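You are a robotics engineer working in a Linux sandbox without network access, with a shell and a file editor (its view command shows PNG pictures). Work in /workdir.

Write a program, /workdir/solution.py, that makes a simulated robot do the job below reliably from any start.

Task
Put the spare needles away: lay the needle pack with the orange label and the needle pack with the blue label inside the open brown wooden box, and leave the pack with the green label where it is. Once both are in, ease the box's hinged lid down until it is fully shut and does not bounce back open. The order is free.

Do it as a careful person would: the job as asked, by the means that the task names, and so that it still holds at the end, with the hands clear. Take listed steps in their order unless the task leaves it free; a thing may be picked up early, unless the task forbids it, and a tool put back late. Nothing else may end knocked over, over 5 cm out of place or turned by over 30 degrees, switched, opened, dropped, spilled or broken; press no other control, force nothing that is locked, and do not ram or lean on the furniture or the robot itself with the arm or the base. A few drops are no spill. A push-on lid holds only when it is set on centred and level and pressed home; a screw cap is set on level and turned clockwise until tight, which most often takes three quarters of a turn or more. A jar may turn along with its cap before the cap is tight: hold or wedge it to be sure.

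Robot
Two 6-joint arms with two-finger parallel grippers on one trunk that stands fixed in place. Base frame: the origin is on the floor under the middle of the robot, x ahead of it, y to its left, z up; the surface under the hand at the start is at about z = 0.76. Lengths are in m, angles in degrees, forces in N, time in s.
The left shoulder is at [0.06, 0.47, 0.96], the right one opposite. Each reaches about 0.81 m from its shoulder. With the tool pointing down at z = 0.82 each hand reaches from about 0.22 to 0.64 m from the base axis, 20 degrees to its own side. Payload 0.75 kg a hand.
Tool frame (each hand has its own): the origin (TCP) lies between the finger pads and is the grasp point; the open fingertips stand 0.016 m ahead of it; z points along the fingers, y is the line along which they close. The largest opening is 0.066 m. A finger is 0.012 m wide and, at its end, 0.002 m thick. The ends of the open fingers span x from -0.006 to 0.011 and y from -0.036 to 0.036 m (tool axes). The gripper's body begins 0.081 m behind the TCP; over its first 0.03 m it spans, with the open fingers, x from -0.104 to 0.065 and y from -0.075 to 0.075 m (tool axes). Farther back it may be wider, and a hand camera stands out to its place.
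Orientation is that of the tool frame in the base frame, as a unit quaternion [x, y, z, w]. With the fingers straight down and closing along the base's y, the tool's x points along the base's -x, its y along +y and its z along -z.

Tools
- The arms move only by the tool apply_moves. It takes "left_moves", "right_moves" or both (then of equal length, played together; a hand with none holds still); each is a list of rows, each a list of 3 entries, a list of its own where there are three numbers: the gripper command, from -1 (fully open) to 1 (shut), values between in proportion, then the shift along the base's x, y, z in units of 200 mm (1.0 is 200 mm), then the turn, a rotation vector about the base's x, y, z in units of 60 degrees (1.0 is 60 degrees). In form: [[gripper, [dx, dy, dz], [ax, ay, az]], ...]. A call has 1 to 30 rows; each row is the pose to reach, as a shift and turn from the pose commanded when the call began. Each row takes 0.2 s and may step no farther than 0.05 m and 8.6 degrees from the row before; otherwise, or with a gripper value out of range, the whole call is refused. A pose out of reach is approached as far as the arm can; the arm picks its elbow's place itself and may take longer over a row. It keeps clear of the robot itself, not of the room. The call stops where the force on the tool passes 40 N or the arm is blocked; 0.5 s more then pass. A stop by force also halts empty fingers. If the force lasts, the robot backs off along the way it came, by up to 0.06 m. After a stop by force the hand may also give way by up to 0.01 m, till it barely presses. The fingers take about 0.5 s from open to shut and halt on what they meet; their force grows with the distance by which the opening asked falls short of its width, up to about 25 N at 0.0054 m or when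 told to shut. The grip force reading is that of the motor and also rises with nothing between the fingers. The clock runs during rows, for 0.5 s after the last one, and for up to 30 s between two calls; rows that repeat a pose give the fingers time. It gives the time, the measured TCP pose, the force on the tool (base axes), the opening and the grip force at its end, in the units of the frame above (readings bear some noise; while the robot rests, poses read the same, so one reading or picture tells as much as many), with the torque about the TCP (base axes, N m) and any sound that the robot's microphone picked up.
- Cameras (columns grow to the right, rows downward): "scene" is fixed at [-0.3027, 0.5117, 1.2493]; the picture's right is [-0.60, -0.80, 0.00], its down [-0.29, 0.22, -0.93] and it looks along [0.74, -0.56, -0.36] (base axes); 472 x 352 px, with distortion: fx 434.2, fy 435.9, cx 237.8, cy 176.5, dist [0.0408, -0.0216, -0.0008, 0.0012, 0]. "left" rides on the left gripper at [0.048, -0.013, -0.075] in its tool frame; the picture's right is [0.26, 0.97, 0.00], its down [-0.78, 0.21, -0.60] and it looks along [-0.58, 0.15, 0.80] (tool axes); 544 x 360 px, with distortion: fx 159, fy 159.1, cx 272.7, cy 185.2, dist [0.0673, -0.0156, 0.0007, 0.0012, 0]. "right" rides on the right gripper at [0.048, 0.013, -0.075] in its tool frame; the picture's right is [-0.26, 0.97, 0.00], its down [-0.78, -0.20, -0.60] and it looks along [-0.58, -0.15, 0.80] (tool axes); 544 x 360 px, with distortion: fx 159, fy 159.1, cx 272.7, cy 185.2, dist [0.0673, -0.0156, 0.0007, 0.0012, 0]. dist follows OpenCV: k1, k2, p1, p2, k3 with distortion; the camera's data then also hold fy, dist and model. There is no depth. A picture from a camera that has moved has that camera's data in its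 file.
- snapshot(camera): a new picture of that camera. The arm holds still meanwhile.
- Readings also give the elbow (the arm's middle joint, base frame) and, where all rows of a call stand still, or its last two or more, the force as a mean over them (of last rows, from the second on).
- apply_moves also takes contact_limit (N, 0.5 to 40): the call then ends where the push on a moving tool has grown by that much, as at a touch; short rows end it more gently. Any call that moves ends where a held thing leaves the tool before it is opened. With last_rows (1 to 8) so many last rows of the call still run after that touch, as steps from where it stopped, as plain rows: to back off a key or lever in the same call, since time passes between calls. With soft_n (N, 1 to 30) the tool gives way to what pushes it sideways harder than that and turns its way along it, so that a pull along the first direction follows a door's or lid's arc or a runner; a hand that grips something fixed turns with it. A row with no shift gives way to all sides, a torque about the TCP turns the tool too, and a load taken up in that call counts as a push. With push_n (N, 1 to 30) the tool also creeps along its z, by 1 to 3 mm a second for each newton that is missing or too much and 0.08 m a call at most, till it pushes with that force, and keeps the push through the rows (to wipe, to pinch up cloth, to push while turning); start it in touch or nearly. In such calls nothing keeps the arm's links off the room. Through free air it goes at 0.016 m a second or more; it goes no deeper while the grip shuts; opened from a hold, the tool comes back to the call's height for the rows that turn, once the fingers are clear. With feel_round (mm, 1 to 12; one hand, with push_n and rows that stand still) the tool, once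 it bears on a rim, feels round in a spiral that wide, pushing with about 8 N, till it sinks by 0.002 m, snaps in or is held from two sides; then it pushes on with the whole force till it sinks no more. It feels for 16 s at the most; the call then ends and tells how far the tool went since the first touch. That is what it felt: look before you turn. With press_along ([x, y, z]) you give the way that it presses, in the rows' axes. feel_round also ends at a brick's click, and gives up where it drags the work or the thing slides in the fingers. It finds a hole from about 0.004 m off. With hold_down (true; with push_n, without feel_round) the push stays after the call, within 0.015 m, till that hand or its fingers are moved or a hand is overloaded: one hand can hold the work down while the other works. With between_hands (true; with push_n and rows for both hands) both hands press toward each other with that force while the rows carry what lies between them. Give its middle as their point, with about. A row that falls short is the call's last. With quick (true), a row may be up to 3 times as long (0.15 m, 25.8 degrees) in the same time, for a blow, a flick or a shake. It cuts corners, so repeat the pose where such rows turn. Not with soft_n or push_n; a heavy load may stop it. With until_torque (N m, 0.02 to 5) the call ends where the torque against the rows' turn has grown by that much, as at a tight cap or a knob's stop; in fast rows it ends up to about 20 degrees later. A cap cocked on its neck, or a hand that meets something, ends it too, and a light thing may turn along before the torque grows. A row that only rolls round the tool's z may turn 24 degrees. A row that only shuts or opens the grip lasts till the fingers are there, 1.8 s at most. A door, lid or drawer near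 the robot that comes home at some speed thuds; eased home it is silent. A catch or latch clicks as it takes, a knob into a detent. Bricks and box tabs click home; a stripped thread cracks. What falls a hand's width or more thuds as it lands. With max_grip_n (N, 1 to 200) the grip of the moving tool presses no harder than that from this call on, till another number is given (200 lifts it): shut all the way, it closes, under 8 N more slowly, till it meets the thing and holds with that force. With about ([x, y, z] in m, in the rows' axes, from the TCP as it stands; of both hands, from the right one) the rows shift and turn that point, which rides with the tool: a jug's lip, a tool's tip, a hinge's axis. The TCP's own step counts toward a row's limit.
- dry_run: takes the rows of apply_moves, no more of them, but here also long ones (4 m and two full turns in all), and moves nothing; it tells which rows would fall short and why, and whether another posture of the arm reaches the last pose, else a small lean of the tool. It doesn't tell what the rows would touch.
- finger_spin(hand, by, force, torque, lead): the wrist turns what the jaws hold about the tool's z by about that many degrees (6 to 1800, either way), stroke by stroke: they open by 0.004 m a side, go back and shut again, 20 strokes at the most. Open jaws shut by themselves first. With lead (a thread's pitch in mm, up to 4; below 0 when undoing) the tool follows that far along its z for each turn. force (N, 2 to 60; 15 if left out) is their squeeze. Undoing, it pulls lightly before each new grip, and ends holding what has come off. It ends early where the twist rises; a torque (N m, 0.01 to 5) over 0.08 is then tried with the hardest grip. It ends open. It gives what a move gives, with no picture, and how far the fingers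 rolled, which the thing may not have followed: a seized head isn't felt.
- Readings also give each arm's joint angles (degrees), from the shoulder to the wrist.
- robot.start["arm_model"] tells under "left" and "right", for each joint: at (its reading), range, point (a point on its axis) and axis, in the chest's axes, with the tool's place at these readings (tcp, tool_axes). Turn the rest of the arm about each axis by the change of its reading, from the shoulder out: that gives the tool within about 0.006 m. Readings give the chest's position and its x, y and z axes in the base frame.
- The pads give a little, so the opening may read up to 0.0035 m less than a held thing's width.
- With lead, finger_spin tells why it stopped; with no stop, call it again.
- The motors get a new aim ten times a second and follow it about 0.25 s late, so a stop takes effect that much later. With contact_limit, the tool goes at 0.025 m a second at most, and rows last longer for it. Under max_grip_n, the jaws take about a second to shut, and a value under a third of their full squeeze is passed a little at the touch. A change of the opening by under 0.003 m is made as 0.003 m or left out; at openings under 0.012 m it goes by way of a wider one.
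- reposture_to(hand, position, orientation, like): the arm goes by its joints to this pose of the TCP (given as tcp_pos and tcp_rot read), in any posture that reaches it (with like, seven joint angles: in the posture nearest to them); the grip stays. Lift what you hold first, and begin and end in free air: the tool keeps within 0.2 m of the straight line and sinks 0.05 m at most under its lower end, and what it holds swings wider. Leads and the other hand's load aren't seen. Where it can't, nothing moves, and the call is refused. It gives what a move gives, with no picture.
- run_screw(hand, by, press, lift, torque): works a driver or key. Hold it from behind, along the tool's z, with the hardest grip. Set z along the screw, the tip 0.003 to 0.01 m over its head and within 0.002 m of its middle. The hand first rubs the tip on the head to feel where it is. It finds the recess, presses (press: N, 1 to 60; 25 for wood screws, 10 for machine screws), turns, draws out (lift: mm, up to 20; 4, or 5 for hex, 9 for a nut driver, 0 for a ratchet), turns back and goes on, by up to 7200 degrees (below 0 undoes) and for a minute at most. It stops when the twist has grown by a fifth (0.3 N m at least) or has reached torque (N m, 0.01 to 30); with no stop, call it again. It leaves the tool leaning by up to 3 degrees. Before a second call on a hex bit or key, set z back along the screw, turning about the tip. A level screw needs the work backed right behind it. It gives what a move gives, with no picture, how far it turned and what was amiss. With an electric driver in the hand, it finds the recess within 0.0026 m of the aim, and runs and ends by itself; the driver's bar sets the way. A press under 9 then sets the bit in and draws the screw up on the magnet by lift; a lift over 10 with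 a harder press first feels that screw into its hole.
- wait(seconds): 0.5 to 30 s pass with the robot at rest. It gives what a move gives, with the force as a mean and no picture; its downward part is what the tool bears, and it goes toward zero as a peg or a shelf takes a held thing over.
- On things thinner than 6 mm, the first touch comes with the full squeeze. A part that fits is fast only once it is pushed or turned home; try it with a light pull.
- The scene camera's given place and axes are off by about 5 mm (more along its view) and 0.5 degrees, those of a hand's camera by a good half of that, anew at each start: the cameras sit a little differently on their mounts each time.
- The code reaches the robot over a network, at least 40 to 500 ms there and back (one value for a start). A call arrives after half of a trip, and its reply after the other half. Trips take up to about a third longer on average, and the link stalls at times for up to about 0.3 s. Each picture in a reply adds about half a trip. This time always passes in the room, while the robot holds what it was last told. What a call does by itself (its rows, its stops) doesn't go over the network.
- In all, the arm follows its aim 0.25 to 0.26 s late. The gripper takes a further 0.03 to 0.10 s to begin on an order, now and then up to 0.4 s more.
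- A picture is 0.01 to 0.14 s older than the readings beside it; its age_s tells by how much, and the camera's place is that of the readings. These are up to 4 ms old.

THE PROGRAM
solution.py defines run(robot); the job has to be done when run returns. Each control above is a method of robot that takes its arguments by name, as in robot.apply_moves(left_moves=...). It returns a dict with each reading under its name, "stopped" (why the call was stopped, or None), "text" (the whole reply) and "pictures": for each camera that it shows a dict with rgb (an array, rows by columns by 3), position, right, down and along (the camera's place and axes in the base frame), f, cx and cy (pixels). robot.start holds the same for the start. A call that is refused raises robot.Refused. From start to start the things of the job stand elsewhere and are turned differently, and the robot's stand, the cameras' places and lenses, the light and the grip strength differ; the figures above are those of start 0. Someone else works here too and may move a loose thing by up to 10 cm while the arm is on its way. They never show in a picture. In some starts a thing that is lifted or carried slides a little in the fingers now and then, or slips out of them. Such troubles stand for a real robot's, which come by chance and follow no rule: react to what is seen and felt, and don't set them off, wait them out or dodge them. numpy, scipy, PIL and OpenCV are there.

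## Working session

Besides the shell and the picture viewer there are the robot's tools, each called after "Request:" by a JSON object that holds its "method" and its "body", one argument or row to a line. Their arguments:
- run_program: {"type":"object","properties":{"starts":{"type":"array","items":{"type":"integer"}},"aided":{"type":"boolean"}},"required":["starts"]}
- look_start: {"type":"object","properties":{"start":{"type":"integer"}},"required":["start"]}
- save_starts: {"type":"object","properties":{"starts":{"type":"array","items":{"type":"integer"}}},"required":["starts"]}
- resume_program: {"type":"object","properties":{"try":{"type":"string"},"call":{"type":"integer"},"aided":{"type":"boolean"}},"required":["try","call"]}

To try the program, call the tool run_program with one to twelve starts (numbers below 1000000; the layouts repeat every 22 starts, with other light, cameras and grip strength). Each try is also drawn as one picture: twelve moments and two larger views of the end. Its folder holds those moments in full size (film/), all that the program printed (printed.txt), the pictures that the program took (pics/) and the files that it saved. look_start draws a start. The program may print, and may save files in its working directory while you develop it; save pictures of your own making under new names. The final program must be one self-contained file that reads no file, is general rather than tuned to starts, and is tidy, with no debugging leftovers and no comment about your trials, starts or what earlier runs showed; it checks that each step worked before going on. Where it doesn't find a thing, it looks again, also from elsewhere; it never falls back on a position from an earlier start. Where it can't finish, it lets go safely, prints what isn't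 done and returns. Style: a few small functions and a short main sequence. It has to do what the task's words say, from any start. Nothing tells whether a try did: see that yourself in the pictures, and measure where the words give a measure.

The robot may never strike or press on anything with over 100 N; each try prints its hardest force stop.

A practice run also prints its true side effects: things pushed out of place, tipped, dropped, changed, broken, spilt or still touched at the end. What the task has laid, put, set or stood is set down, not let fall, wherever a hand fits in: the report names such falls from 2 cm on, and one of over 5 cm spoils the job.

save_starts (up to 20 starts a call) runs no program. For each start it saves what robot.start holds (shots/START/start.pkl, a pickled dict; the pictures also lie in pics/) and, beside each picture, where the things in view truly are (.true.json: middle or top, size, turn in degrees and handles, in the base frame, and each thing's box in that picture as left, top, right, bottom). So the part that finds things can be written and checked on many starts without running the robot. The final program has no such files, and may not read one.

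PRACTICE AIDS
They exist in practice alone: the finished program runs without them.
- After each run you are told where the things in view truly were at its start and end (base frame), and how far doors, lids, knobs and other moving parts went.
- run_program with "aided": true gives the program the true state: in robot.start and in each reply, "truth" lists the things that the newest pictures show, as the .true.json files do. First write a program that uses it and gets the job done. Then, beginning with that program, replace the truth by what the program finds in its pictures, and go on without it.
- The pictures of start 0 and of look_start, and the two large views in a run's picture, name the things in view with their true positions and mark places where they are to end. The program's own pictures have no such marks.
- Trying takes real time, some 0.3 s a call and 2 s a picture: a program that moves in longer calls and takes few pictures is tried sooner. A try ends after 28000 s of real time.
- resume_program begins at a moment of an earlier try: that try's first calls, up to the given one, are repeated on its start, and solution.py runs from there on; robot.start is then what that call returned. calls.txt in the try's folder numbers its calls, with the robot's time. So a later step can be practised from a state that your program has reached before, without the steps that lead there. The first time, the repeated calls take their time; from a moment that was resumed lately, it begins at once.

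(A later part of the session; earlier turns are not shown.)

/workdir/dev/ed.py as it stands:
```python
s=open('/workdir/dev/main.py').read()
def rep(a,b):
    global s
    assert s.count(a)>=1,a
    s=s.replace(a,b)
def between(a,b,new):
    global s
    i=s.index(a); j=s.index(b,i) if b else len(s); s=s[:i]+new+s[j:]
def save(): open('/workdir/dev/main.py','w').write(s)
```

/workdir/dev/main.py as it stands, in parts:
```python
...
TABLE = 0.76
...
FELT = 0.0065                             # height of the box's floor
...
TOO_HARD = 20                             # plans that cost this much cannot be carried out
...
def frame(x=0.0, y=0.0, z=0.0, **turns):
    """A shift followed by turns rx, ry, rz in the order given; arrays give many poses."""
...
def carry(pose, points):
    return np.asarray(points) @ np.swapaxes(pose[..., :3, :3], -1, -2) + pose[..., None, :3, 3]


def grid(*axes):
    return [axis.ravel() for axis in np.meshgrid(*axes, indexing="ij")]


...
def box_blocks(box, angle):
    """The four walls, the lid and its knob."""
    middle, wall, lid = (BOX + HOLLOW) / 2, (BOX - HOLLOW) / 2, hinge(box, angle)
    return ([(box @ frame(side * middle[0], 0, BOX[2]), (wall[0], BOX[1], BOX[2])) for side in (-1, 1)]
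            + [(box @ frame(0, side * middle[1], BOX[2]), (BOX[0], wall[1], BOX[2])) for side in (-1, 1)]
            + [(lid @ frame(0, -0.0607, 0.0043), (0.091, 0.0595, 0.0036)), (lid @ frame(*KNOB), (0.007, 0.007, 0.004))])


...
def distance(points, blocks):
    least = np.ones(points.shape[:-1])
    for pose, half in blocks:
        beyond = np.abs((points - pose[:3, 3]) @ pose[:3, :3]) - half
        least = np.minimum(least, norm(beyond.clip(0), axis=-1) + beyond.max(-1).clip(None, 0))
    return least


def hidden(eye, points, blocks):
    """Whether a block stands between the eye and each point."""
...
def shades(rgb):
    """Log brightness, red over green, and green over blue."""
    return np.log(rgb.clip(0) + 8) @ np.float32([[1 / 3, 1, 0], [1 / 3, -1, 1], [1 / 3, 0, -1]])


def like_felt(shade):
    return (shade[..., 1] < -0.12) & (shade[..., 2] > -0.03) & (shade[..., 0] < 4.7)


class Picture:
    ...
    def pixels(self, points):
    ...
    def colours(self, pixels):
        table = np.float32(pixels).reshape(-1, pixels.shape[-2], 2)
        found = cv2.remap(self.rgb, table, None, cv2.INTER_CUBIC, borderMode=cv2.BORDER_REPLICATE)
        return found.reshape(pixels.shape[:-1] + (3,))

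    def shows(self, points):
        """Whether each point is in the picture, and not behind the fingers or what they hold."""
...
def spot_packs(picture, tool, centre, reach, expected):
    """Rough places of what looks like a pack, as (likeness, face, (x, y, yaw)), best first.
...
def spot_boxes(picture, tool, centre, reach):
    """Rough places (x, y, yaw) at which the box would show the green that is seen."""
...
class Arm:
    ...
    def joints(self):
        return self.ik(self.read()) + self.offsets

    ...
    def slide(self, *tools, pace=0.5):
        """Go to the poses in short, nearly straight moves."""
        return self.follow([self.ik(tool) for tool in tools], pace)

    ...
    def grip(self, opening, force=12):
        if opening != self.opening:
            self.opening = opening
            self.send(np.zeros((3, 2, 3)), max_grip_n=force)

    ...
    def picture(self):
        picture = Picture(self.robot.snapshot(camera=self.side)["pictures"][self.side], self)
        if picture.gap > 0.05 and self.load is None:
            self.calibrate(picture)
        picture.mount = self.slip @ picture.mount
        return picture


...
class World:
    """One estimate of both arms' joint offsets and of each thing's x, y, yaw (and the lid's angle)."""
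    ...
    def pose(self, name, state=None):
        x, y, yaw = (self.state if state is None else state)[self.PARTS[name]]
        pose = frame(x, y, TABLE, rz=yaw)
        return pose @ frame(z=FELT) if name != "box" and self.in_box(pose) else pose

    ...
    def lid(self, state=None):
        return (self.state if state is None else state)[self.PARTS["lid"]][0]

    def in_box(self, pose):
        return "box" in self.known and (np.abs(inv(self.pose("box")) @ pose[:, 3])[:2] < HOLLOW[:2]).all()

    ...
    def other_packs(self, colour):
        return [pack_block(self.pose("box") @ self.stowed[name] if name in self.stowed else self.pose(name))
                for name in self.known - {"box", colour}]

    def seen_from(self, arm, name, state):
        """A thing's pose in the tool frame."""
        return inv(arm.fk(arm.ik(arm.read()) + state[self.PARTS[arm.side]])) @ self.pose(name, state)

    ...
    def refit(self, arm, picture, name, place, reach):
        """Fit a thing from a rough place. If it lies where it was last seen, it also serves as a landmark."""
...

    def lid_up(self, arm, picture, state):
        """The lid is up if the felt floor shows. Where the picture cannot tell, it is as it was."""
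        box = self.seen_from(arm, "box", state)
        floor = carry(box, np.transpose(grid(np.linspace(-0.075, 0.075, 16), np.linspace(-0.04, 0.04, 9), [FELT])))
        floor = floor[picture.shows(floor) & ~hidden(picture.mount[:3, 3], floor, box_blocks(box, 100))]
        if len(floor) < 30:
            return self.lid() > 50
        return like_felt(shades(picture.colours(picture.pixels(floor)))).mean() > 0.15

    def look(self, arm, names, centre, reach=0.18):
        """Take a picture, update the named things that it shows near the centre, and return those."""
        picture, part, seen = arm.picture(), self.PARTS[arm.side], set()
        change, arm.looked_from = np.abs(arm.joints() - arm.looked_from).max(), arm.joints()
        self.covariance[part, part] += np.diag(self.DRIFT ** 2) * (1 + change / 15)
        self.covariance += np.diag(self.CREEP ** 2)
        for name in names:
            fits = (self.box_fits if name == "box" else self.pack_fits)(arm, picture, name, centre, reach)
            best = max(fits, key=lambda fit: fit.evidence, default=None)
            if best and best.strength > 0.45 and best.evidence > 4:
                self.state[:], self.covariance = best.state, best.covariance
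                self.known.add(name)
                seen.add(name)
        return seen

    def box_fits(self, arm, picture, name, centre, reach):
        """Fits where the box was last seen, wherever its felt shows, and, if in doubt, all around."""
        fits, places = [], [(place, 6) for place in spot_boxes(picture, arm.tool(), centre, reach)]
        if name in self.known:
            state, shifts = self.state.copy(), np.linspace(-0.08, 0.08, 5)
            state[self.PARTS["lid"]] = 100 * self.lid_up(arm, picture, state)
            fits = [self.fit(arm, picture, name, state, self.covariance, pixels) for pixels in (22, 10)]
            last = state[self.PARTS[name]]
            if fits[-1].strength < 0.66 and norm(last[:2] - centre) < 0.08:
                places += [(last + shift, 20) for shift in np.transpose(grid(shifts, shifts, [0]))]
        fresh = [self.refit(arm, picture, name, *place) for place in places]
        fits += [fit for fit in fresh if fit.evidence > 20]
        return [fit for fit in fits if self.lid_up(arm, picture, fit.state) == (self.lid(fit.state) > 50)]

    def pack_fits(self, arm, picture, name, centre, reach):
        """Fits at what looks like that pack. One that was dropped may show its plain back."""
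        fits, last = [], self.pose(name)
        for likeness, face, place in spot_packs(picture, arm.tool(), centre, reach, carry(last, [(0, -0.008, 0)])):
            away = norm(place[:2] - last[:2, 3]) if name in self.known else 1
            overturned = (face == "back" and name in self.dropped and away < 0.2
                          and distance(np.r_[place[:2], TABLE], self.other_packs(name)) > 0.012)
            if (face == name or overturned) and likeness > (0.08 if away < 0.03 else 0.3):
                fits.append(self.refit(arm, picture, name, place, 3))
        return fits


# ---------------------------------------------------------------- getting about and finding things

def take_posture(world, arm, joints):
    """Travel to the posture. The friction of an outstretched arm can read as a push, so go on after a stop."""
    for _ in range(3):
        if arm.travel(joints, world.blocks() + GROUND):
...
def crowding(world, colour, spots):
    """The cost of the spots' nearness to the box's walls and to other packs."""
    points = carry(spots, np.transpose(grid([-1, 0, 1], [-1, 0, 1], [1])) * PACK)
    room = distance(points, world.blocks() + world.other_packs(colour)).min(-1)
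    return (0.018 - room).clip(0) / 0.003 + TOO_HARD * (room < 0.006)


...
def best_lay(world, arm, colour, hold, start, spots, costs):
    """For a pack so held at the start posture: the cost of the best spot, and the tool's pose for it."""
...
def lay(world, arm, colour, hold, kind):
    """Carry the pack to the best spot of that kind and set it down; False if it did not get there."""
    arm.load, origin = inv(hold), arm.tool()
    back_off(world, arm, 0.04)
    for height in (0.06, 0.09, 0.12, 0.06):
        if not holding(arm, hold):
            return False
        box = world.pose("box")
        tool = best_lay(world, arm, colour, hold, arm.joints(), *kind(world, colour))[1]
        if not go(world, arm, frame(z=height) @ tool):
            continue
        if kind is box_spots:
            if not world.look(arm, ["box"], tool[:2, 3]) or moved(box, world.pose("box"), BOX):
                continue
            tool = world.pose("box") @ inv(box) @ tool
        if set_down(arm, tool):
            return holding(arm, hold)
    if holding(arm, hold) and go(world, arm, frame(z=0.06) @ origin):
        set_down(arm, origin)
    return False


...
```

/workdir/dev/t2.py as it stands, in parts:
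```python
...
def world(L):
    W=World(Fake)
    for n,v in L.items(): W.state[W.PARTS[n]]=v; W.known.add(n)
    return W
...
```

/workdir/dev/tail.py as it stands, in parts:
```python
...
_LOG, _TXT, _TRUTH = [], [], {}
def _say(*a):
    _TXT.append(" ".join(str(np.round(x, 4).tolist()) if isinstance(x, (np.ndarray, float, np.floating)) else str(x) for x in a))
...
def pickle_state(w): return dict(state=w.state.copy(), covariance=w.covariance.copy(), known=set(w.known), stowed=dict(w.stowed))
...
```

```bash
cd /workdir && python3 - <<'E'
import sys; sys.path.insert(0,'dev')
from ed import *
between('    def box_fits(','# ---------------------------------------------------------------- getting about','''    def box_fits(self, arm, picture, name, centre, reach):
        """Fits where the box was last seen, wherever its felt shows, and, if in doubt, all around."""
        fits, places = [], [(place, 6) for place in spot_boxes(picture, arm.tool(), centre, reach)]
        if name in self.known:
            fits = [self.fit(arm, picture, name, self.state, self.covariance, pixels) for pixels in (22, 10)]
            last, state, shifts = self.state[self.PARTS[name]], self.state.copy(), np.linspace(-0.08, 0.08, 5)
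            if norm(last[:2] - centre) < 0.07:
                if not self.lid_agrees(arm, picture, state):
                    state[self.PARTS["lid"]] = 100 * (self.lid() < 50)
                    fits.append(self.fit(arm, picture, name, state, self.covariance, 22))
                if max(fit.strength for fit in fits) < 0.66:
                    places += [(last + shift, 20) for shift in np.transpose(grid(shifts, shifts, [0]))]
        fresh = [self.refit(arm, picture, name, *place) for place in places]
        return fits + [fit for fit in fresh if fit.evidence > 20 and self.lid_agrees(arm, picture, fit.state)]

    def pack_fits(self, arm, picture, name, centre, reach):
        """Fits where the pack was last seen and at what looks like it. If dropped, it may show its plain back."""
        fits, last = [], self.pose(name)
        if name in self.known and norm(last[:2, 3] - centre) < 0.02:
            fit = self.fit(arm, picture, name, self.state, self.covariance, 10)
            fits += [fit] if fit.strength > 0.75 and fit.evidence > 20 else []
        for likeness, face, place in spot_packs(picture, arm.tool(), centre, reach, carry(last, [(0, -0.008, 0)])):
            away = norm(place[:2] - last[:2, 3]) if name in self.known else 1
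            overturned = (face == "back" and name in self.dropped and away < 0.2
                          and distance(np.r_[place[:2], TABLE], self.other_packs(name)) > 0.012)
            if (face == name or overturned) and likeness > (0.08 if away < 0.03 else 0.3):
                fits.append(self.refit(arm, picture, name, place, 3))
        return fits


''')
between('    def lid_up(','    def look(','''    def lid_agrees(self, arm, picture, state):
        """The felt floor has to show if the lid is up, and not if it is down, as far as the picture can tell."""
        box = self.seen_from(arm, "box", state)
        floor = carry(box, np.transpose(grid(np.linspace(-0.075, 0.075, 16), np.linspace(-0.04, 0.04, 9), [FELT])))
        floor = floor[picture.shows(floor) & ~hidden(picture.mount[:3, 3], floor, box_blocks(box, 100))]
        if len(floor) < 30:
            return True
        return (like_felt(shades(picture.colours(picture.pixels(floor)))).mean() > 0.15) == (self.lid(state) > 50)

''')
rep('''        box = world.pose("box")
        tool = best_lay(world, arm, colour, hold, arm.joints(), *kind(world, colour))[1]
''','''        box = world.pose("box")
        cost, tool = best_lay(world, arm, colour, hold, arm.joints(), *kind(world, colour))
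        if cost >= TOO_HARD:
            break
''')
save()
E
cat > dev/tail_x.py <<'E'

def _peek(world, arm, tag):
    saved = pickle_state(world); lf = arm.looked_from
    world.state[15] = 100 if tag == "knob" else 2
    arm.picture(); before = pickle_state(world)
    _LOG.append(dict(side=arm.side, pic=arm.robot.shot, reading={n: v for n, v in arm.reading.items() if n not in ("pictures", "truth", "text", "arm_model")}, before=before, after=before, names=["box"], centre=np.zeros(2), seen={"box"}, truth=arm.robot.truth, load=None, slip=arm.slip, t=arm.robot.t))
    _say("! PEEK", tag, len(_LOG) - 1); world.state[:] = saved["state"]
_ease = ease_down
def ease_down(world, arm, style):
    _peek(world, arm, "knob"); r = _ease(world, arm, style); _peek(world, arm, "down"); return r
_set, _DROP = set_down, [1]
def set_down(arm, tool):
    if _DROP and _W[0].in_box(tool):
        _DROP.pop(); arm.slide(frame(z=0.07) @ tool); arm.grip(0.046); return True
    return _set(arm, tool)
_W, _init, _spots = [], World.__init__, box_spots
def _i(s, r): _init(s, r); _W.append(s)
World.__init__ = _i
def box_spots(world, colour):
    spots, costs = _spots(world, colour)
    return spots, (crowding(world, colour, spots) + norm((inv(world.pose("box")) @ spots)[:, :2, 3], axis=1) / 0.003 if _DROP else costs)
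E
cat dev/main.py dev/tail.py dev/tail_x.py > solution.py && python3 -m py_compile solution.py
```

```text
(no output)
```

Request:
{"method": "run_program", "body": {
  "starts": [20,10],
  "aided": true
}}

```text
start 20: the program ran to its end; ended at 393 s after 126 calls; force stops 0; side effects: needle pack was dropped, not set down; needle pack was let fall 6 cm into its place; picture: runs/016_start20/film.png
truly, at the start (base frame, m): needle pack middle [0.372, -0.075, 0.763], turned 149.0 degrees; needle box top [0.371, 0.099, 0.766], turned 95.0 degrees; needle pack middle [0.339, 0.379, 0.763], turned 17.0 degrees; needle box lid middle [0.301, 0.093, 0.864], turned to 100.0 degrees (shut 0.0, open 100.0); needle box middle [0.371, 0.099, 0.782], turned 95.0 degrees; needle pack middle [0.296, -0.2, 0.763], turned -90.0 degrees; woven swatch middle [0.545, 0.334, 0.761], its own corners [[0.486, 0.383, 0.761], [0.479, 0.299, 0.761], [0.603, 0.285, 0.761], [0.61, 0.369, 0.761]], 100% lying open; woven swatch middle [0.54, 0.219, 0.761], its own corners [[0.474, 0.259, 0.761], [0.48, 0.174, 0.761], [0.605, 0.18, 0.761], [0.599, 0.264, 0.761]], 100% lying open; needle air button middle [0.696, -0.04, 0.983], slid to -0.0 (shut 0.0, open 0.003); jersey swatch middle [0.54, 0.444, 0.76], its own corners [[0.475, 0.485, 0.76], [0.479, 0.4, 0.76], [0.604, 0.403, 0.76], [0.6, 0.488, 0.76]], 100% lying open; tweezer leg middle [0.632, 0.288, 0.764], turned to -0.0 degrees (shut 0.0, open 5.0); tweezers middle [0.638, 0.28, 0.764], turned -90.0 degrees; red tension dial middle [0.691, -0.172, 1.026], turned to -0.0 degrees (shut -60.0, open 60.0); fabric offcut middle [0.545, 0.522, 0.761], its own corners [[0.497, 0.532, 0.761], [0.501, 0.508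, 0.761], [0.593, 0.513, 0.761], [0.588, 0.538, 0.761]], 100% lying open; needle bar middle [0.721, -0.088, 0.927], slid to 0.0 (shut 0.0, open 0.025); green tension dial middle [0.691, -0.199, 1.026], turned to -0.0 degrees (shut -60.0, open 60.0)
truly, at the end (base frame, m): needle box top [0.385, 0.105, 0.766], turned 94.0 degrees; needle box lid middle [0.39, 0.106, 0.81], turned to -0.0 degrees (shut 0.0, open 100.0); pedal middle [0.542, -0.4, 0.797], turned to -0.0 degrees (shut 0.0, open 12.0); jersey swatch middle [0.54, 0.444, 0.76], its own corners [[0.475, 0.485, 0.76], [0.479, 0.4, 0.76], [0.604, 0.403, 0.76], [0.6, 0.488, 0.76]], 100% lying open; foot control middle [0.542, -0.4, 0.769], turned -90.0 degrees; serger plug middle [0.535, -0.585, 0.801], turned -90.0 degrees; needle pack middle [0.296, -0.2, 0.763], turned -90.0 degrees; woven swatch middle [0.545, 0.334, 0.761], its own corners [[0.486, 0.383, 0.761], [0.479, 0.299, 0.761], [0.603, 0.285, 0.761], [0.61, 0.369, 0.761]], 100% lying open; woven swatch middle [0.54, 0.219, 0.761], its own corners [[0.474, 0.259, 0.761], [0.48, 0.174, 0.761], [0.605, 0.18, 0.761], [0.599, 0.264, 0.761]], 100% lying open; needle box middle [0.385, 0.105, 0.782], turned 94.0 degrees; tweezer leg middle [0.632, 0.288, 0.764], turned to -0.0 degrees (shut 0.0, open 5.0); tweezers middle [0.638, 0.28, 0.764], turned -90.0 degrees; front cover middle [0.617, -0.23, 0.786], turned to 90.0 degrees (shut 0.0, open 90.0)
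truly, parts that move: needle box lid turns from 0 (shut) to 100 (open) degrees: 100 at the start, -0 to 100 on the way, -0 at the end; needle air button slides from 0 (shut) to 3 (open) mm: -0 at the start, -0 to -0 on the way, -0 at the end; tweezer leg turns from 0 (shut) to 5 (open) degrees: -0 at the start, -0 to -0 on the way, -0 at the end; red tension dial turns from -60 (shut) to 60 (open) degrees: -0 at the start, -0 to -0 on the way, -0 at the end; needle bar slides from 0 (shut) to 25 (open) mm: 0 at the start, 0 to 0 on the way, 0 at the end; green tension dial turns from -60 (shut) to 60 (open) degrees: -0 at the start, -0 to -0 on the way, -0 at the end; pedal turns from 0 (shut) to 12 (open) degrees: -0 at the start, -0 to -0 on the way, -0 at the end; blue tension dial turns from -60 (shut) to 60 (open) degrees: -0 at the start, -0 to -0 on the way, -0 at the end

start 10: the program ran to its end; ended at 337 s after 103 calls; force stops 0; side effects: none; picture: runs/016_start10/film.png
truly, at the start (base frame, m): needle pack middle [0.442, -0.246, 0.763], turned -164.0 degrees; needle box top [0.326, 0.013, 0.766], turned 46.0 degrees; needle pack middle [0.357, 0.275, 0.763], turned 177.0 degrees; needle box lid middle [0.276, 0.062, 0.864], turned to 100.0 degrees (shut 0.0, open 100.0); needle box middle [0.326, 0.013, 0.782], turned 46.0 degrees; needle pack middle [0.335, -0.327, 0.763], turned -90.0 degrees; woven swatch middle [0.54, 0.169, 0.761], its own corners [[0.474, 0.209, 0.761], [0.48, 0.124, 0.761], [0.605, 0.13, 0.761], [0.599, 0.214, 0.761]], 100% lying open; woven swatch middle [0.545, 0.284, 0.761], its own corners [[0.486, 0.333, 0.761], [0.479, 0.249, 0.761], [0.603, 0.235, 0.761], [0.61, 0.319, 0.761]], 100%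 lying open; needle air button middle [0.696, -0.09, 0.983], slid to -0.0 (shut 0.0, open 0.003); red tension dial middle [0.691, -0.222, 1.026], turned to -0.0 degrees (shut -60.0, open 60.0); green tension dial middle [0.691, -0.249, 1.026], turned to -0.0 degrees (shut -60.0, open 60.0); yellow tension dial middle [0.691, -0.275, 1.026], turned to -0.0 degrees (shut -60.0, open 60.0); front cover middle [0.617, -0.28, 0.786], turned to 90.0 degrees (shut 0.0, open 90.0); blue tension dial middle [0.69, -0.301, 1.026], turned to -0.0 degrees (shut -60.0, open 60.0); needle bar middle [0.721, -0.138, 0.927], slid to 0.0 (shut 0.0, open 0.025); tweezer leg middle [0.632, 0.238, 0.764], turned to -0.0 degrees (shut 0.0, open 5.0)
truly, at the end (base frame, m): needle box top [0.346, 0.011, 0.766], turned 46.0 degrees; needle box lid middle [0.349, 0.007, 0.81], turned to -0.0 degrees (shut 0.0, open 100.0); needle pack middle [0.335, -0.327, 0.763], turned -90.0 degrees; pedal middle [0.542, -0.45, 0.797], turned to -0.0 degrees (shut 0.0, open 12.0); jersey swatch middle [0.54, 0.394, 0.76], its own corners [[0.475, 0.435, 0.76], [0.479, 0.35, 0.76], [0.604, 0.353, 0.76], [0.6, 0.438, 0.76]], 100% lying open; foot control middle [0.542, -0.45, 0.769], turned -90.0 degrees; woven swatch middle [0.545, 0.284, 0.761], its own corners [[0.486, 0.333, 0.761], [0.479, 0.249, 0.761], [0.603, 0.235, 0.761], [0.61, 0.319, 0.761]], 100% lying open; serger plug middle [0.535, -0.635, 0.801], turned -90.0 degrees; blue tension dial middle [0.69, -0.301, 1.026], turned to -0.0 degrees (shut -60.0, open 60.0); yellow tension dial middle [0.691, -0.275, 1.026], turned to -0.0 degrees (shut -60.0, open 60.0); front cover middle [0.617, -0.28, 0.786], turned to 90.0 degrees (shut 0.0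, open 90.0); woven swatch middle [0.54, 0.169, 0.761], its own corners [[0.474, 0.209, 0.761], [0.48, 0.124, 0.761], [0.605, 0.13, 0.761], [0.599, 0.214, 0.761]], 100% lying open
truly, parts that move: needle box lid turns from 0 (shut) to 100 (open) degrees: 100 at the start, -0 to 100 on the way, -0 at the end; needle air button slides from 0 (shut) to 3 (open) mm: -0 at the start, -0 to -0 on the way, -0 at the end; red tension dial turns from -60 (shut) to 60 (open) degrees: -0 at the start, -0 to -0 on the way, -0 at the end; green tension dial turns from -60 (shut) to 60 (open) degrees: -0 at the start, -0 to -0 on the way, -0 at the end; yellow tension dial turns from -60 (shut) to 60 (open) degrees: -0 at the start, -0 to -0 on the way, -0 at the end; front cover turns from 0 (shut) to 90 (open) degrees: 90 at the start, 90 to 90 on the way, 90 at the end; blue tension dial turns from -60 (shut) to 60 (open) degrees: -0 at the start, -0 to -0 on the way, -0 at the end; needle bar slides from 0 (shut) to 25 (open) mm: 0 at the start, 0 to 0 on the way, 0 at the end
```

```bash
cd /workdir && python3 dev/brief.py 016; for s in 20 10; do sed -E 's/(box:[0-9.]+ box:[0-9.]+)( box:[0-9.]+)+/\1../' runs/016_start$s/log.txt | cut -c1-290 | sed -n '/> lay/,/stow blue/p' | head -70; done
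```

```text
016_start10 f 0l:bX 1l:X 
   ORANGE f 2l:bX 3r:Xgo 4r:Xgo [r] 5r:o 6r:o got 7r:X LOST f 8l:bXgo f 9l:bXgo [r] 10r:Xo 11r:Xo got 12r:X laid f 13r:Xgo 
   BLUE f 14l:bX [l] 15l:b 16l:b got 17l:X laid f 18l:bXo 
   LID f 19l:bXgo left [0,0,40,0] 20l:X 21l:X knob ! PEEK knob 22 click down ! PEEK down 23 f 24l:X 
016_start20 f 0l:bXg 
   ORANGE f 1l:bXo 2r:Xgo [r RELAY] 3r:Xo 4r:Xo got laid f 5r:Xgo [l] 6l:Xo 7l:Xo got 8l:X LOST f 9l:bXo f 10l:bXo [l] 11l:Xo 12l:Xo got 13l:X laid f 14l:bXo 
   BLUE f 15l:bXo [l] 16l:b 17l:b got 18l:X laid f 19l:bXo 
   LID f 20l:bXo left [0,0,40,0] 21l:X 22l:X knob ! PEEK knob 23 <left> down ! PEEK down 24 click f 25l:X 
> lay right orange
    t=62.3 apply_moves r n=4 pos [0.3753, -0.0747, 0.811] F [-1.7, -1.8, -8.6] gap 0.0354 11.4 
      lay cost 10.7765 in box [-0.006, -0.0] z [-0.15, 0.44, -0.88]
      lay cost 6.3295 in box [-0.1482, 0.01] z [0.0, -0.0, -1.0]
    t=75.6 apply_moves r n=30 pos [0.3751, -0.0692, 0.8294] F [-2.5, -3.0, -8.4] gap 0.0354 11.1 
    t=78.3 apply_moves r n=11 pos [0.3759, -0.0556, 0.8428] F [-13.5, -16.8, -1.0] gap 0.0354 11.0 
    t=80.3 apply_moves r n=7 pos [0.3754, -0.0565, 0.7895] F [2.4, 3.7, 5.4] gap 0.0354 11.8 
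    t=81.7 apply_moves r n=4 pos [0.3752, -0.0573, 0.7765] F [1.8, 3.9, 12.1] gap 0.0354 11.2 
    t=82.8 apply_moves r n=3 pos [0.3752, -0.0573, 0.7765] F [-4.5, -2.7, 9.5] gap 0.0354 11.7 
    t=84.0 apply_moves r n=3 pos [0.3752, -0.0573, 0.7766] F [-3.3, -3.5, 5.5] gap 0.0354 11.6 
< lay True
> let_go right
    t=86.0 apply_moves r n=3 pos [0.3752, -0.0572, 0.7766] F [-0.6, -1.4, 0.4] gap 0.0462 0.1 
    t=87.8 apply_moves r n=6 pos [0.3752, -0.057, 0.8301] F [-1.3, -0.5, -9.2] gap 0.0462 0.1 
> find orange
    t=89.6 apply_moves r n=3 pos [0.3751, -0.057, 0.8302] F [3.9, 5.3, 1.1] gap 0.066 0.0 
    t=95.5 apply_moves r n=21 pos [0.3385, -0.0507, 1.01] F [1.1, 0.5, -8.6] gap 0.066 0.1 
  LOOK#5 right orange:0.84 orange:0.85 orange:0.85 green:0.84 green:0.86 box:0.59 box:0.59.. seen=['box', 'green', 'orange'] box=[0.371, 0.1, -264.182] green=[0.3, -0.202, 271.022] orange=[0.375, -0.052, 28.074] lid=100.0 off=[0.5, 0.3, -0.9, -0.9, -0.1, -1.1] cpu=3.8
> plan_carry orange
< plan_carry left z=[0.0, -0.17, -0.98] w=0.036 box_spots
> pick left orange
    t=104.2 apply_moves l n=3 pos [0.3273, 0.426, 1.0524] F [3.3, -0.7, 1.6] gap 0.054 0.0 
    t=108.4 apply_moves r n=18 pos [0.3242, -0.4236, 1.0556] F [11.8, 3.0, 6.4] gap 0.066 0.1 
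    t=116.0 apply_moves l n=29 pos [0.3773, -0.0354, 0.8542] F [-15.0, 24.8, -1.2] gap 0.054 0.1 
  LOOK#6 left orange:0.87 orange:0.87 orange:0.87 box:0.77 box:0.77 seen=['box', 'orange'] box=[0.374, 0.098, -264.862] orange=[0.376, -0.052, 28.058] lid=99.9 off=[0.2, 0.2, -0.7, -1.2, -0.7, 1.6] cpu=1.3
    t=118.9 apply_moves l n=5 pos [0.3714, -0.0388, 0.8081] F [2.8, -3.0, 5.1] gap 0.054 0.0 
  LOOK#7 left orange:0.87 orange:0.86 box:0.64 box:0.64 seen=['box', 'orange'] box=[0.373, 0.099, -264.717] orange=[0.375, -0.051, 28.203] lid=99.9 off=[0.1, -0.1, -0.4, -1.3, -0.5, 1.5] cpu=1.0
    t=121.4 apply_moves l n=4 pos [0.376, -0.0474, 0.7854] F [-14.1, 22.8, 3.4] gap 0.054 0.0 
    t=122.7 apply_moves l n=4 pos [0.3765, -0.0469, 0.7744] F [-10.5, 18.2, 11.5] gap 0.054 0.1 
    t=123.9 apply_moves l n=3 pos [0.3765, -0.0468, 0.7744] F [12.9, -19.0, 10.9] gap 0.054 0.0 
    t=125.1 apply_moves l n=3 pos [0.3765, -0.0468, 0.7745] F [-9.7, 16.9, 6.0] gap 0.054 0.2 
    t=127.3 apply_moves l n=3 pos [0.3729, -0.0484, 0.7743] F [-5.6, 7.1, 7.5] gap 0.0354 11.1 
< pick True
> lay left orange
    t=128.7 apply_moves l n=4 pos [0.3724, -0.045, 0.8022] F [-1.1, 1.7, -8.6] gap 0.0354 11.7 
      lay cost 3.9519 in box [-0.006, -0.0] z [-0.17, -0.02, -0.98]
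    t=136.1 apply_moves l n=25 pos [0.3812, 0.1004, 0.8506] F [13.1, -14.1, -3.6] gap 0.0354 10.9 
  LOOK#8 left box:0.64 box:0.64.. seen=['box'] box=[0.374, 0.099, -264.865] lid=100.0 off=[-0.1, -0.3, -0.2, -0.8, -1.0, 1.0] cpu=5.4
    t=142.5 apply_moves l n=2 pos [0.3813, 0.0984, 0.8605] F [-1.1, 0.4, -9.4] gap 0.0354 11.4 
    t=144.7 apply_moves l n=3 pos [0.3815, 0.0984, 0.8609] F [0.3, -0.5, 1.8] gap 0.0462 0.1 
< lay False
> let_go left
    t=146.4 apply_moves l n=6 pos [0.3936, 0.0972, 0.9203] F [-1.5, 0.0, -8.9] gap 0.0462 0.0 
> find box
    t=148.3 apply_moves l n=3 pos [0.3938, 0.0972, 0.9205] F [7.2, -7.1, 3.0] gap 0.066 0.0 
    t=150.0 apply_moves l n=6 pos [0.3384, 0.1042, 1.0096] F [14.2, -17.3, 3.3] gap 0.066 0.1 
  LOOK#9 left orange:0.42 orange:1.02 orange:1.02 blue:0.79 blue:0.78 box:0.64 box:0.64.. seen=['blue', 'box', 'orange'] blue=[0.342, 0.382, 16.678] box=[0.374, 0.099, -264.938] orange=[0.369, 0.101, 55.598] lid=100.2 off=[0.2, -0.1, -0.8, -1.1, -0.4, 1.2] cpu=12.8
> find orange
    t=163.9 apply_moves l n=2 pos [0.334, 0.1062, 1.0048] F [15.3, -18.1, 5.0] gap 0.066 0.2 
  LOOK#10 left orange:0.99 orange:1.00 orange:1.00 blue:0.78 blue:0.78 box:0.65 box:0.65.. seen=['blue', 'box', 'orange'] blue=[0.342, 0.382, 16.624] box=[0.375, 0.099, -265.0] orange=[0.369, 0.101, 55.53] lid=100.2 off=[0.2, 0.0, -0.9, -1.2, -0.2, 1.3] cpu=12.4
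> plan_carry orange
< plan_carry left z=[-0.0, 0.17, -0.98] w=0.036 box_spots
> pick left orange
    t=178.3 apply_moves l n=3 pos [0.333, 0.1068, 1.0068] F [7.8, -7.2, 0.2] gap 0.054 0.2 
    t=180.9 apply_moves l n=10 pos [0.3887, 0.0924, 0.8692] F [-16.9, 17.2, 0.6] gap 0.054 0.1 
  LOOK#11 left orange:1.05 orange:1.06 orange:1.06 box:0.63 box:0.63.. seen=['box', 'orange'] box=[0.376, 0.099, -265.191] orange=[0.371, 0.101, 55.578] lid=100.3 off=[0.3, 0.2, -0.9, -1.1, -0.7, 1.6] cpu=7.2
    t=189.9 apply_moves l n=6 pos [0.3762, 0.1002, 0.8134] F [2.9, -2.9, 5.7] gap 0.054 0.0 
  LOOK#12 left orange:1.04 orange:1.04 orange:1.04 box:0.62 box:0.62.. seen=['box', 'orange'] box=[0.376, 0.099, -265.192] orange=[0.371, 0.101, 55.674] lid=100.3 off=[0.2, 0.0, -0.6, -1.0, -0.9, 1.6] cpu=6.1
    t=197.3 apply_moves l n=3 pos [0.3744, 0.1016, 0.7923] F [3.2, -2.7, 6.1] gap 0.054 0.0 
    t=198.7 apply_moves l n=4 pos [0.3743, 0.1025, 0.7818] F [3.7, -6.3, 13.8] gap 0.054 0.3 
    t=199.8 apply_moves l n=3 pos [0.3743, 0.1025, 0.7818] F [0.5, -2.3, 10.7] gap 0.054 0.1 
    t=201.0 apply_moves l n=3 pos [0.3743, 0.1025, 0.7819] F [0.4, -1.0, 8.0] gap 0.054 0.0 
    t=203.1 apply_moves l n=3 pos [0.3758, 0.1041, 0.7818] F [-1.9, 3.0, 6.2] gap 0.0354 10.0 
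< pick True
> lay left orange
    t=204.5 apply_moves l n=4 pos [0.3758, 0.1032, 0.8139] F [-1.0, 2.6, -8.9] gap 0.0354 10.3 
      lay cost 1.3745 in box [0.03, -0.0] z [-0.17, -0.01, -0.98]
    t=211.8 apply_moves l n=25 pos [0.3773, 0.1334, 0.8499] F [1.5, -2.8, 4.4] gap 0.0354 9.8 
  LOOK#13 left box:0.66 box:0.66.. seen=['box'] box=[0.376, 0.099, -265.201] lid=100.3 off=[0.2, -0.0, -0.6, -0.9, -0.8, 1.6] cpu=5.6
    t=219.4 apply_moves l n=7 pos [0.3755, 0.1347, 0.7942] F [0.6, -2.3, 5.4] gap 0.0354 9.6 
> lay right orange
    t=68.4 apply_moves r n=4 pos [0.4459, -0.262, 0.8142] F [-1.7, 0.9, -9.5] gap 0.0353 12.1 
      lay cost 2.5356 in box [-0.006, -0.0] z [-0.12, 0.12, -0.98]
    t=75.1 apply_moves r n=21 pos [0.3333, 0.0043, 0.8462] F [-11.8, -18.9, -0.5] gap 0.0353 12.1 
  LOOK#7 right box:0.54 box:0.54.. seen=['box'] box=[0.327, 0.016, 45.881] lid=99.8 off=[0.7, 0.1, -0.7, -0.7, -0.5, 7.4] cpu=5.9
    t=82.0 apply_moves r n=2 pos [0.3256, 0.0017, 0.845] F [10.2, 16.6, -3.6] gap 0.0353 12.3 
    t=83.2 apply_moves r n=3 pos [0.3259, 0.0011, 0.845] F [7.7, 12.3, -3.9] gap 0.0464 0.1 
< lay False
> let_go right
    t=85.0 apply_moves r n=6 pos [0.3365, -0.0057, 0.9009] F [1.3, 2.0, -7.9] gap 0.0464 0.1 
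> find box
    t=90.0 apply_moves r n=22 pos [0.3236, -0.4209, 1.0583] F [12.4, 3.2, 4.0] gap 0.0464 0.1 
    t=94.6 apply_moves l n=20 pos [0.291, 0.0229, 1.0067] F [-8.9, 18.7, -5.1] gap 0.0659 0.0 
  LOOK#8 left orange:1.12 orange:1.13 orange:1.13 blue:0.83 blue:0.83 green:0.76 green:0.76 box:0.64 box:0.64.. seen=['blue', 'box', 'green', 'orange'] blue=[0.357, 0.282, 176.89] box=[0.326, 0.018, 45.723] green=[0.336, -0.323, 270.163] orange=[0.321, 0.014, 226.321] lid=100.0 off=[0.5, -
> find orange
    t=109.3 apply_moves l n=2 pos [0.286, 0.0138, 1.0053] F [-6.9, 16.7, -3.6] gap 0.0659 0.0 
  LOOK#9 left orange:1.11 orange:1.11 orange:1.11 blue:0.83 blue:0.83 green:0.75 box:0.65 box:0.65.. seen=['blue', 'box', 'green', 'orange'] blue=[0.358, 0.282, 177.014] box=[0.326, 0.018, 45.569] green=[0.336, -0.323, 270.129] orange=[0.321, 0.013, 226.379] lid=100.1 off=[0.6, -0.8, 0.2, 
> plan_carry orange
< plan_carry right z=[-0.0, -0.17, -0.98] w=0.036 box_spots
> pick right orange
    t=125.1 apply_moves r n=3 pos [0.3204, -0.4225, 1.0588] F [1.6, -0.4, -2.4] gap 0.0544 0.1 
    t=129.7 apply_moves l n=20 pos [0.3353, 0.4186, 1.0457] F [14.1, -3.9, 5.7] gap 0.0659 0.0 
    t=134.7 apply_moves r n=22 pos [0.3432, -0.0104, 0.8637] F [-10.7, -15.8, 1.0] gap 0.0544 0.1 
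  LOOK#10 right orange:0.95 orange:0.96 orange:0.96 box:0.50 box:0.51.. seen=['box', 'orange'] box=[0.326, 0.018, 45.552] orange=[0.321, 0.013, 226.158] lid=100.1 off=[1.0, 0.2, -0.9, -0.8, -0.4, 8.0] cpu=7.2
    t=143.8 apply_moves r n=6 pos [0.3318, -0.0038, 0.8137] F [2.4, 2.6, 5.1] gap 0.0544 0.0 
  LOOK#11 right orange:0.96 orange:0.97 orange:0.97 box:0.54 box:0.54.. seen=['box', 'orange'] box=[0.326, 0.018, 45.552] orange=[0.321, 0.013, 226.077] lid=100.1 off=[0.9, 0.4, -1.1, -0.8, -0.3, 7.9] cpu=5.7
    t=150.8 apply_moves r n=3 pos [0.3295, -0.0013, 0.7926] F [2.4, 2.5, 5.4] gap 0.0544 0.1 
    t=152.2 apply_moves r n=4 pos [0.3292, 0.0016, 0.7834] F [-5.3, -7.6, 10.3] gap 0.0536 0.1 
    t=153.3 apply_moves r n=3 pos [0.3293, 0.0016, 0.7833] F [5.7, 6.8, 10.3] gap 0.0536 0.1 
    t=154.5 apply_moves r n=3 pos [0.3292, 0.0016, 0.7834] F [-3.1, -5.0, 7.1] gap 0.0536 0.1 
    t=156.6 apply_moves r n=3 pos [0.3284, 0.0007, 0.7838] F [-2.3, -3.4, 6.6] gap 0.0353 12.2 
< pick True
> lay right orange
    t=158.0 apply_moves r n=4 pos [0.3289, 0.0013, 0.8151] F [0.4, -0.4, -7.6] gap 0.0353 12.4 
      lay cost 1.1519 in box [-0.03, 0.0] z [-0.12, 0.12, -0.98]
    t=164.5 apply_moves r n=21 pos [0.3115, -0.0145, 0.848] F [-9.9, -16.2, 1.6] gap 0.0353 11.6 
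  LOOK#12 right box:0.54 box:0.54.. seen=['box'] box=[0.325, 0.018, 45.654] lid=100.0 off=[1.0, 0.6, -1.5, -1.0, -0.1, 7.9] cpu=5.7
    t=172.4 apply_moves r n=7 pos [0.3101, -0.0176, 0.7949] F [2.5, 3.9, 5.5] gap 0.0353 12.0 
    t=173.7 apply_moves r n=4 pos [0.3109, -0.0157, 0.7834] F [2.2, 4.1, 12.6] gap 0.0353 12.2 
    t=174.9 apply_moves r n=3 pos [0.3109, -0.0157, 0.7834] F [2.1, 3.1, 8.9] gap 0.0353 12.4 
    t=176.1 apply_moves r n=3 pos [0.3109, -0.0157, 0.7834] F [-3.5, -3.8, 5.3] gap 0.0353 12.5 
< lay True
> let_go right
    t=177.5 apply_moves r n=3 pos [0.3101, -0.0166, 0.7838] F [-8.7, -12.1, 4.6] gap 0.0461 0.0 
    t=179.2 apply_moves r n=6 pos [0.3205, -0.0236, 0.8357] F [1.2, 1.7, -8.0] gap 0.0464 0.1 
> find orange
    t=180.7 apply_moves r n=3 pos [0.3215, -0.0233, 0.838] F [1.1, 2.1, -7.6] gap 0.0659 0.0 
    t=186.6 apply_moves r n=21 pos [0.2715, -0.0167, 1.0071] F [1.1, 0.5, -7.9] gap 0.0659 0.0 
  LOOK#13 right orange:0.95 orange:0.94 orange:0.94 green:0.63 green:0.63 box:0.56 box:0.56.. seen=['box', 'green', 'orange'] box=[0.326, 0.018, 46.08] green=[0.336, -0.324, 270.32] orange=[0.305, -0.003, -134.255] lid=100.1 off=[1.1, 0.7, -1.9, -1.0, 0.6, 7.8] cpu=13.2
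> stow blue
> lay left blue
    t=231.1 apply_moves l n=4 pos [0.3601, 0.2897, 0.8177] F [6.8, -4.2, -11.0] gap 0.0353 10.9 
      lay cost 2.5834 in box [0.03, -0.0] z [-0.12, 0.12, -0.98]
    t=239.6 apply_moves l n=30 pos [0.4005, 0.0983, 0.8558] F [-15.3, 17.0, -1.0] gap 0.0353 10.2 
    t=242.3 apply_moves l n=11 pos [0.3444, 0.0295, 0.8396] F [-13.2, 20.3, 0.1] gap 0.0353 10.5 
  LOOK#17 left box:0.67 box:0.67.. seen=['box'] box=[0.326, 0.018, 45.921] lid=100.1 off=[0.1, -0.6, 0.6, 0.3, 0.6, -5.4] cpu=1.1
    t=245.3 apply_moves l n=6 pos [0.3529, 0.0335, 0.7924] F [3.0, -4.9, 5.8] gap 0.0353 10.2 
    t=246.7 apply_moves l n=4 pos [0.3527, 0.0317, 0.7807] F [-2.9, 4.0, 12.0] gap 0.0353 10.3 
    t=247.8 apply_moves l n=3 pos [0.3527, 0.0317, 0.7807] F [2.6, -2.9, 10.0] gap 0.0353 10.4 
    t=249.0 apply_moves l n=3 pos [0.3526, 0.0317, 0.7808] F [-10.0, 15.8, 6.3] gap 0.0353 10.4 
< lay True
> let_go left
    t=250.2 apply_moves l n=3 pos [0.351, 0.0302, 0.7807] F [0.8, -2.4, 7.8] gap 0.0461 0.0 
    t=252.0 apply_moves l n=6 pos [0.3583, 0.0232, 0.8306] F [-2.0, 1.8, -7.8] gap 0.0464 0.0 
> find blue
    t=253.4 apply_moves l n=3 pos [0.3592, 0.0232, 0.8313] F [7.9, -11.6, -5.9] gap 0.0659 0.0 
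    t=259.4 apply_moves l n=21 pos [0.3124, 0.0355, 1.0075] F [14.3, -25.4, 6.7] gap 0.0659 0.1 
  LOOK#18 left orange:1.16 orange:1.16 blue:0.97 blue:0.97 blue:0.98 box:0.60 box:0.60.. seen=['blue', 'box', 'orange'] blue=[0.348, 0.04, 47.356] box=[0.326, 0.018, 45.918] orange=[0.304, -0.002, 225.804] lid=100.3 off=[0.2, -0.3, -0.5, 0.2, 1.8, -5.4] cpu=14.3
> shut_lid
> find box
```

```bash
cd /workdir && sed -E 's/(box:[0-9.]+ box:[0-9.]+)( box:[0-9.]+)+/\1../' runs/016_start20/log.txt | cut -c1-250 | sed -n '/LOOK#13/,$p' | grep -v "^>" | head -70; python3 dev/looks.py 016_start20 9 14 19 22 23 24 @016_start10 8 22 23 c=3
```

```text
  LOOK#13 left box:0.66 box:0.66.. seen=['box'] box=[0.376, 0.099, -265.201] lid=100.3 off=[0.2, -0.0, -0.6, -0.9, -0.8, 1.6] cpu=5.6
    t=219.4 apply_moves l n=7 pos [0.3755, 0.1347, 0.7942] F [0.6, -2.3, 5.4] gap 0.0354 9.6 
    t=220.8 apply_moves l n=4 pos [0.3764, 0.1345, 0.7816] F [0.8, -1.0, 15.5] gap 0.0354 10.5 
    t=221.9 apply_moves l n=3 pos [0.3764, 0.1345, 0.7815] F [-2.4, 0.7, 12.4] gap 0.0354 10.4 
    t=223.1 apply_moves l n=3 pos [0.3763, 0.1345, 0.7815] F [5.3, -6.0, 8.3] gap 0.0354 9.8 
    t=224.2 apply_moves l n=3 pos [0.3763, 0.1345, 0.7816] F [-1.9, -0.5, 5.4] gap 0.0354 9.7 
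< lay True
    t=226.0 apply_moves l n=3 pos [0.3762, 0.1342, 0.7816] F [4.6, -4.3, 0.9] gap 0.0462 0.0 
    t=227.8 apply_moves l n=6 pos [0.3769, 0.1348, 0.8378] F [-1.3, 0.4, -8.9] gap 0.0465 0.0 
    t=230.0 apply_moves l n=3 pos [0.3774, 0.1349, 0.8381] F [4.6, -3.0, 1.3] gap 0.066 0.0 
    t=236.0 apply_moves l n=21 pos [0.3369, 0.1325, 1.0088] F [0.6, 1.0, -9.2] gap 0.066 0.0 
  LOOK#14 left orange:1.00 orange:1.00 orange:1.00 blue:0.77 blue:0.77 box:0.62 box:0.62.. seen=['blue', 'box', 'orange'] blue=[0.345, 0.381, 16.606] box=[0.376, 0.099, -265.138] orange=[0.373, 0.129, 95.314] lid=100.3 off=[0.3, 0.1, -1.2, -1.0, -0.2
    t=251.3 apply_moves l n=13 pos [0.304, 0.3856, 1.0098] F [12.6, -5.9, 5.1] gap 0.066 0.1 
  LOOK#15 left orange:0.78 orange:0.78 blue:0.82 blue:0.82 blue:0.82 box:0.69 box:0.69.. seen=['blue', 'box', 'orange'] blue=[0.345, 0.381, 16.564] box=[0.376, 0.099, -265.254] orange=[0.373, 0.129, 95.426] lid=100.3 off=[0.4, -0.1, -0.9, -0.6, -0.2,
< plan_carry left z=[-0.0, -0.17, -0.98] w=0.036 box_spots
    t=260.9 apply_moves l n=3 pos [0.303, 0.3864, 1.009] F [10.3, -4.2, 3.2] gap 0.0549 0.0 
    t=266.4 apply_moves l n=25 pos [0.333, 0.4016, 0.8604] F [1.9, -1.5, 8.5] gap 0.0549 0.0 
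  LOOK#16 left blue:1.01 blue:1.02 blue:1.02 box:0.00 box:0.00.. seen=['blue'] blue=[0.346, 0.38, 16.81] lid=100.3 off=[0.4, 0.6, -0.8, -0.3, -0.7, 1.9] cpu=1.1
    t=269.4 apply_moves l n=6 pos [0.3335, 0.3912, 0.8097] F [2.8, 0.0, 7.6] gap 0.0549 0.0 
  LOOK#17 left blue:1.03 blue:1.03 box:0.00 box:0.00 seen=['blue'] blue=[0.345, 0.38, 17.083] lid=100.3 off=[0.6, 0.5, -0.6, -0.5, -0.5, 1.8] cpu=0.5
    t=271.2 apply_moves l n=3 pos [0.3356, 0.3876, 0.7872] F [3.5, 0.6, 6.9] gap 0.0549 0.0 
    t=272.5 apply_moves l n=4 pos [0.3357, 0.3853, 0.7762] F [-9.6, 8.0, 24.6] gap 0.0555 1.7 
    t=273.7 apply_moves l n=3 pos [0.3357, 0.3853, 0.7761] F [-5.5, 6.2, 16.6] gap 0.0555 1.5 
    t=274.9 apply_moves l n=3 pos [0.3354, 0.3853, 0.7761] F [-0.6, 2.6, 6.0] gap 0.0552 0.7 
    t=277.6 apply_moves l n=3 pos [0.3328, 0.3834, 0.7761] F [-0.6, -1.0, 4.7] gap 0.0354 11.4 
< pick True
    t=279.0 apply_moves l n=4 pos [0.3376, 0.3831, 0.8175] F [-1.7, -1.2, -12.1] gap 0.0354 10.5 
      lay cost 2.242 in box [-0.03, 0.0] z [-0.17, -0.01, -0.98]
    t=287.4 apply_moves l n=30 pos [0.3874, 0.156, 0.8566] F [-14.2, 11.6, 0.6] gap 0.0354 11.5 
    t=290.2 apply_moves l n=11 pos [0.3797, 0.073, 0.8436] F [-14.0, 16.6, 1.5] gap 0.0354 11.2 
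  LOOK#18 left box:0.64 box:0.64.. seen=['box'] box=[0.376, 0.099, -265.19] lid=100.3 off=[0.3, 0.1, -0.7, -1.1, -0.8, 1.6] cpu=6.1
    t=298.1 apply_moves l n=6 pos [0.3808, 0.0753, 0.7931] F [2.8, -3.6, 5.6] gap 0.0354 11.0 
    t=299.5 apply_moves l n=4 pos [0.3815, 0.0748, 0.7812] F [6.2, -5.5, 14.9] gap 0.0354 11.3 
    t=300.6 apply_moves l n=3 pos [0.3815, 0.0747, 0.7812] F [-4.6, 6.8, 10.5] gap 0.0354 11.6 
    t=301.8 apply_moves l n=3 pos [0.3814, 0.0748, 0.7812] F [3.7, -4.8, 8.7] gap 0.0354 11.5 
    t=302.9 apply_moves l n=3 pos [0.3814, 0.0747, 0.7813] F [-6.1, 6.7, 5.3] gap 0.0354 11.2 
< lay True
    t=304.7 apply_moves l n=3 pos [0.3812, 0.0746, 0.7813] F [6.8, -8.0, 2.0] gap 0.0462 0.1 
    t=306.5 apply_moves l n=6 pos [0.3824, 0.0744, 0.8362] F [5.4, -6.4, -7.7] gap 0.0462 0.1 
    t=308.7 apply_moves l n=3 pos [0.3821, 0.0742, 0.8366] F [4.0, -5.2, 1.6] gap 0.066 0.0 
    t=314.8 apply_moves l n=21 pos [0.3432, 0.0725, 1.0081] F [0.2, 0.7, -9.9] gap 0.066 0.0 
  LOOK#19 left orange:1.03 orange:1.02 blue:1.02 blue:1.02 blue:1.02 box:0.64 box:0.64.. seen=['blue', 'box', 'orange'] blue=[0.377, 0.068, -85.133] box=[0.376, 0.099, -265.224] orange=[0.373, 0.128, 95.41] lid=100.3 off=[0.4, 0.0, -0.9, -1.2, -0.6, 
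    t=329.9 apply_moves l n=3 pos [0.3389, 0.1034, 1.0056] F [13.8, -19.1, 4.4] gap 0.066 0.0 
  LOOK#20 left orange:1.01 orange:1.00 blue:1.01 blue:1.02 box:0.63 box:0.63.. seen=['blue', 'box', 'orange'] blue=[0.378, 0.069, 275.103] box=[0.377, 0.099, -265.212] orange=[0.373, 0.129, 95.478] lid=100.3 off=[0.3, 0.1, -1.0, -1.1, -0.4, 1.7] cpu=
< plan_swing left [0, 0, 40, 0]
    t=346.8 apply_moves l n=3 pos [0.3391, 0.1053, 1.0075] F [8.3, -9.7, 2.0] gap 0.0351 0.2 
    t=349.5 apply_moves l n=11 pos [0.2327, 0.0905, 0.9624] F [3.0, -17.5, -1.1] gap 0.0351 0.1 
  LOOK#21 left box:0.75 box:0.75 seen=['box'] box=[0.377, 0.098, -265.064] lid=100.3 off=[-0.1, -0.1, -1.0, -1.6, -0.5, 2.0] cpu=0.4
    t=352.0 apply_moves l n=7 pos [0.262, 0.0951, 0.9325] F [-1.5, -2.0, 5.9] gap 0.0351 0.1 
  LOOK#22 left box:0.79 box:0.79 seen=['box'] box=[0.377, 0.099, -264.831] lid=100.3 off=[-0.2, -0.1, -0.7, -1.4, -0.7, 1.8] cpu=0.4
    t=354.0 apply_moves l n=5 pos [0.2826, 0.0954, 0.9084] F [-1.5, -3.8, 6.2] gap 0.0351 0.0 
    t=356.5 apply_moves l n=3 pos [0.2829, 0.0961, 0.9068] F [-2.1, 5.0, 4.6] gap 0.0153 3.3 
< take_knob True
! PEEK knob 23
    t=358.4 apply_moves l n=30 pos [0.2936, 0.0954, 0.9081] F [0.0, -1.3, 0.0] gap 0.0132 3.4 
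      TEXT stopped in row 3 (left hand): the held thing left the tool; the commanded pose is now the measured one
    t=365.0 apply_moves l n=30 pos [0.4171, 0.1128, 0.8555] F [-13.1, 13.5, 1.9] gap 0.0135 4.6 
    t=367.4 apply_moves l n=9 pos [0.4248, 0.1135, 0.8353] F [-10.2, 9.1, 3.7] gap 0.0135 4.1 
< ease_down True
! PEEK down 24
    t=368.8 apply_moves l n=3 pos [0.426, 0.1124, 0.8345] F [2.2, -2.7, 5.5] gap 0.0135 4.4 
    t=369.9 apply_moves l n=3 pos [0.4263, 0.1125, 0.8325] F [0.5, -2.4, 6.7] gap 0.0135 4.3 
    t=371.1 apply_moves l n=3 pos [0.427, 0.1121, 0.8316] F [-0.9, -0.8, 8.8] gap 0.0135 4.8 
    t=372.2 apply_moves l n=3 pos [0.4273, 0.1121, 0.8296] F [0.8, -1.9, 10.4] gap 0.0138 4.9 {'heard': 'click'}
      TEXT heard: click
    t=373.4 apply_moves l n=3 pos [0.4273, 0.1121, 0.8294] F [-2.3, 3.7, 5.6] gap 0.0135 4.5 
    t=375.6 apply_moves l n=3 pos [0.4274, 0.112, 0.8293] F [-2.1, 2.9, 0.6] gap 0.0357 0.1 
    t=377.4 apply_moves l n=6 pos [0.4222, 0.1174, 0.8755] F [-1.5, -0.5, -8.8] gap 0.0357 0.1 
    t=379.2 apply_moves l n=3 pos [0.4223, 0.1176, 0.8756] F [5.4, -5.2, 1.3] gap 0.0657 0.1 
    t=381.3 apply_moves l n=8 pos [0.3443, 0.1036, 1.0087] F [0.6, 0.9, -9.4] gap 0.0657 0.1 
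```

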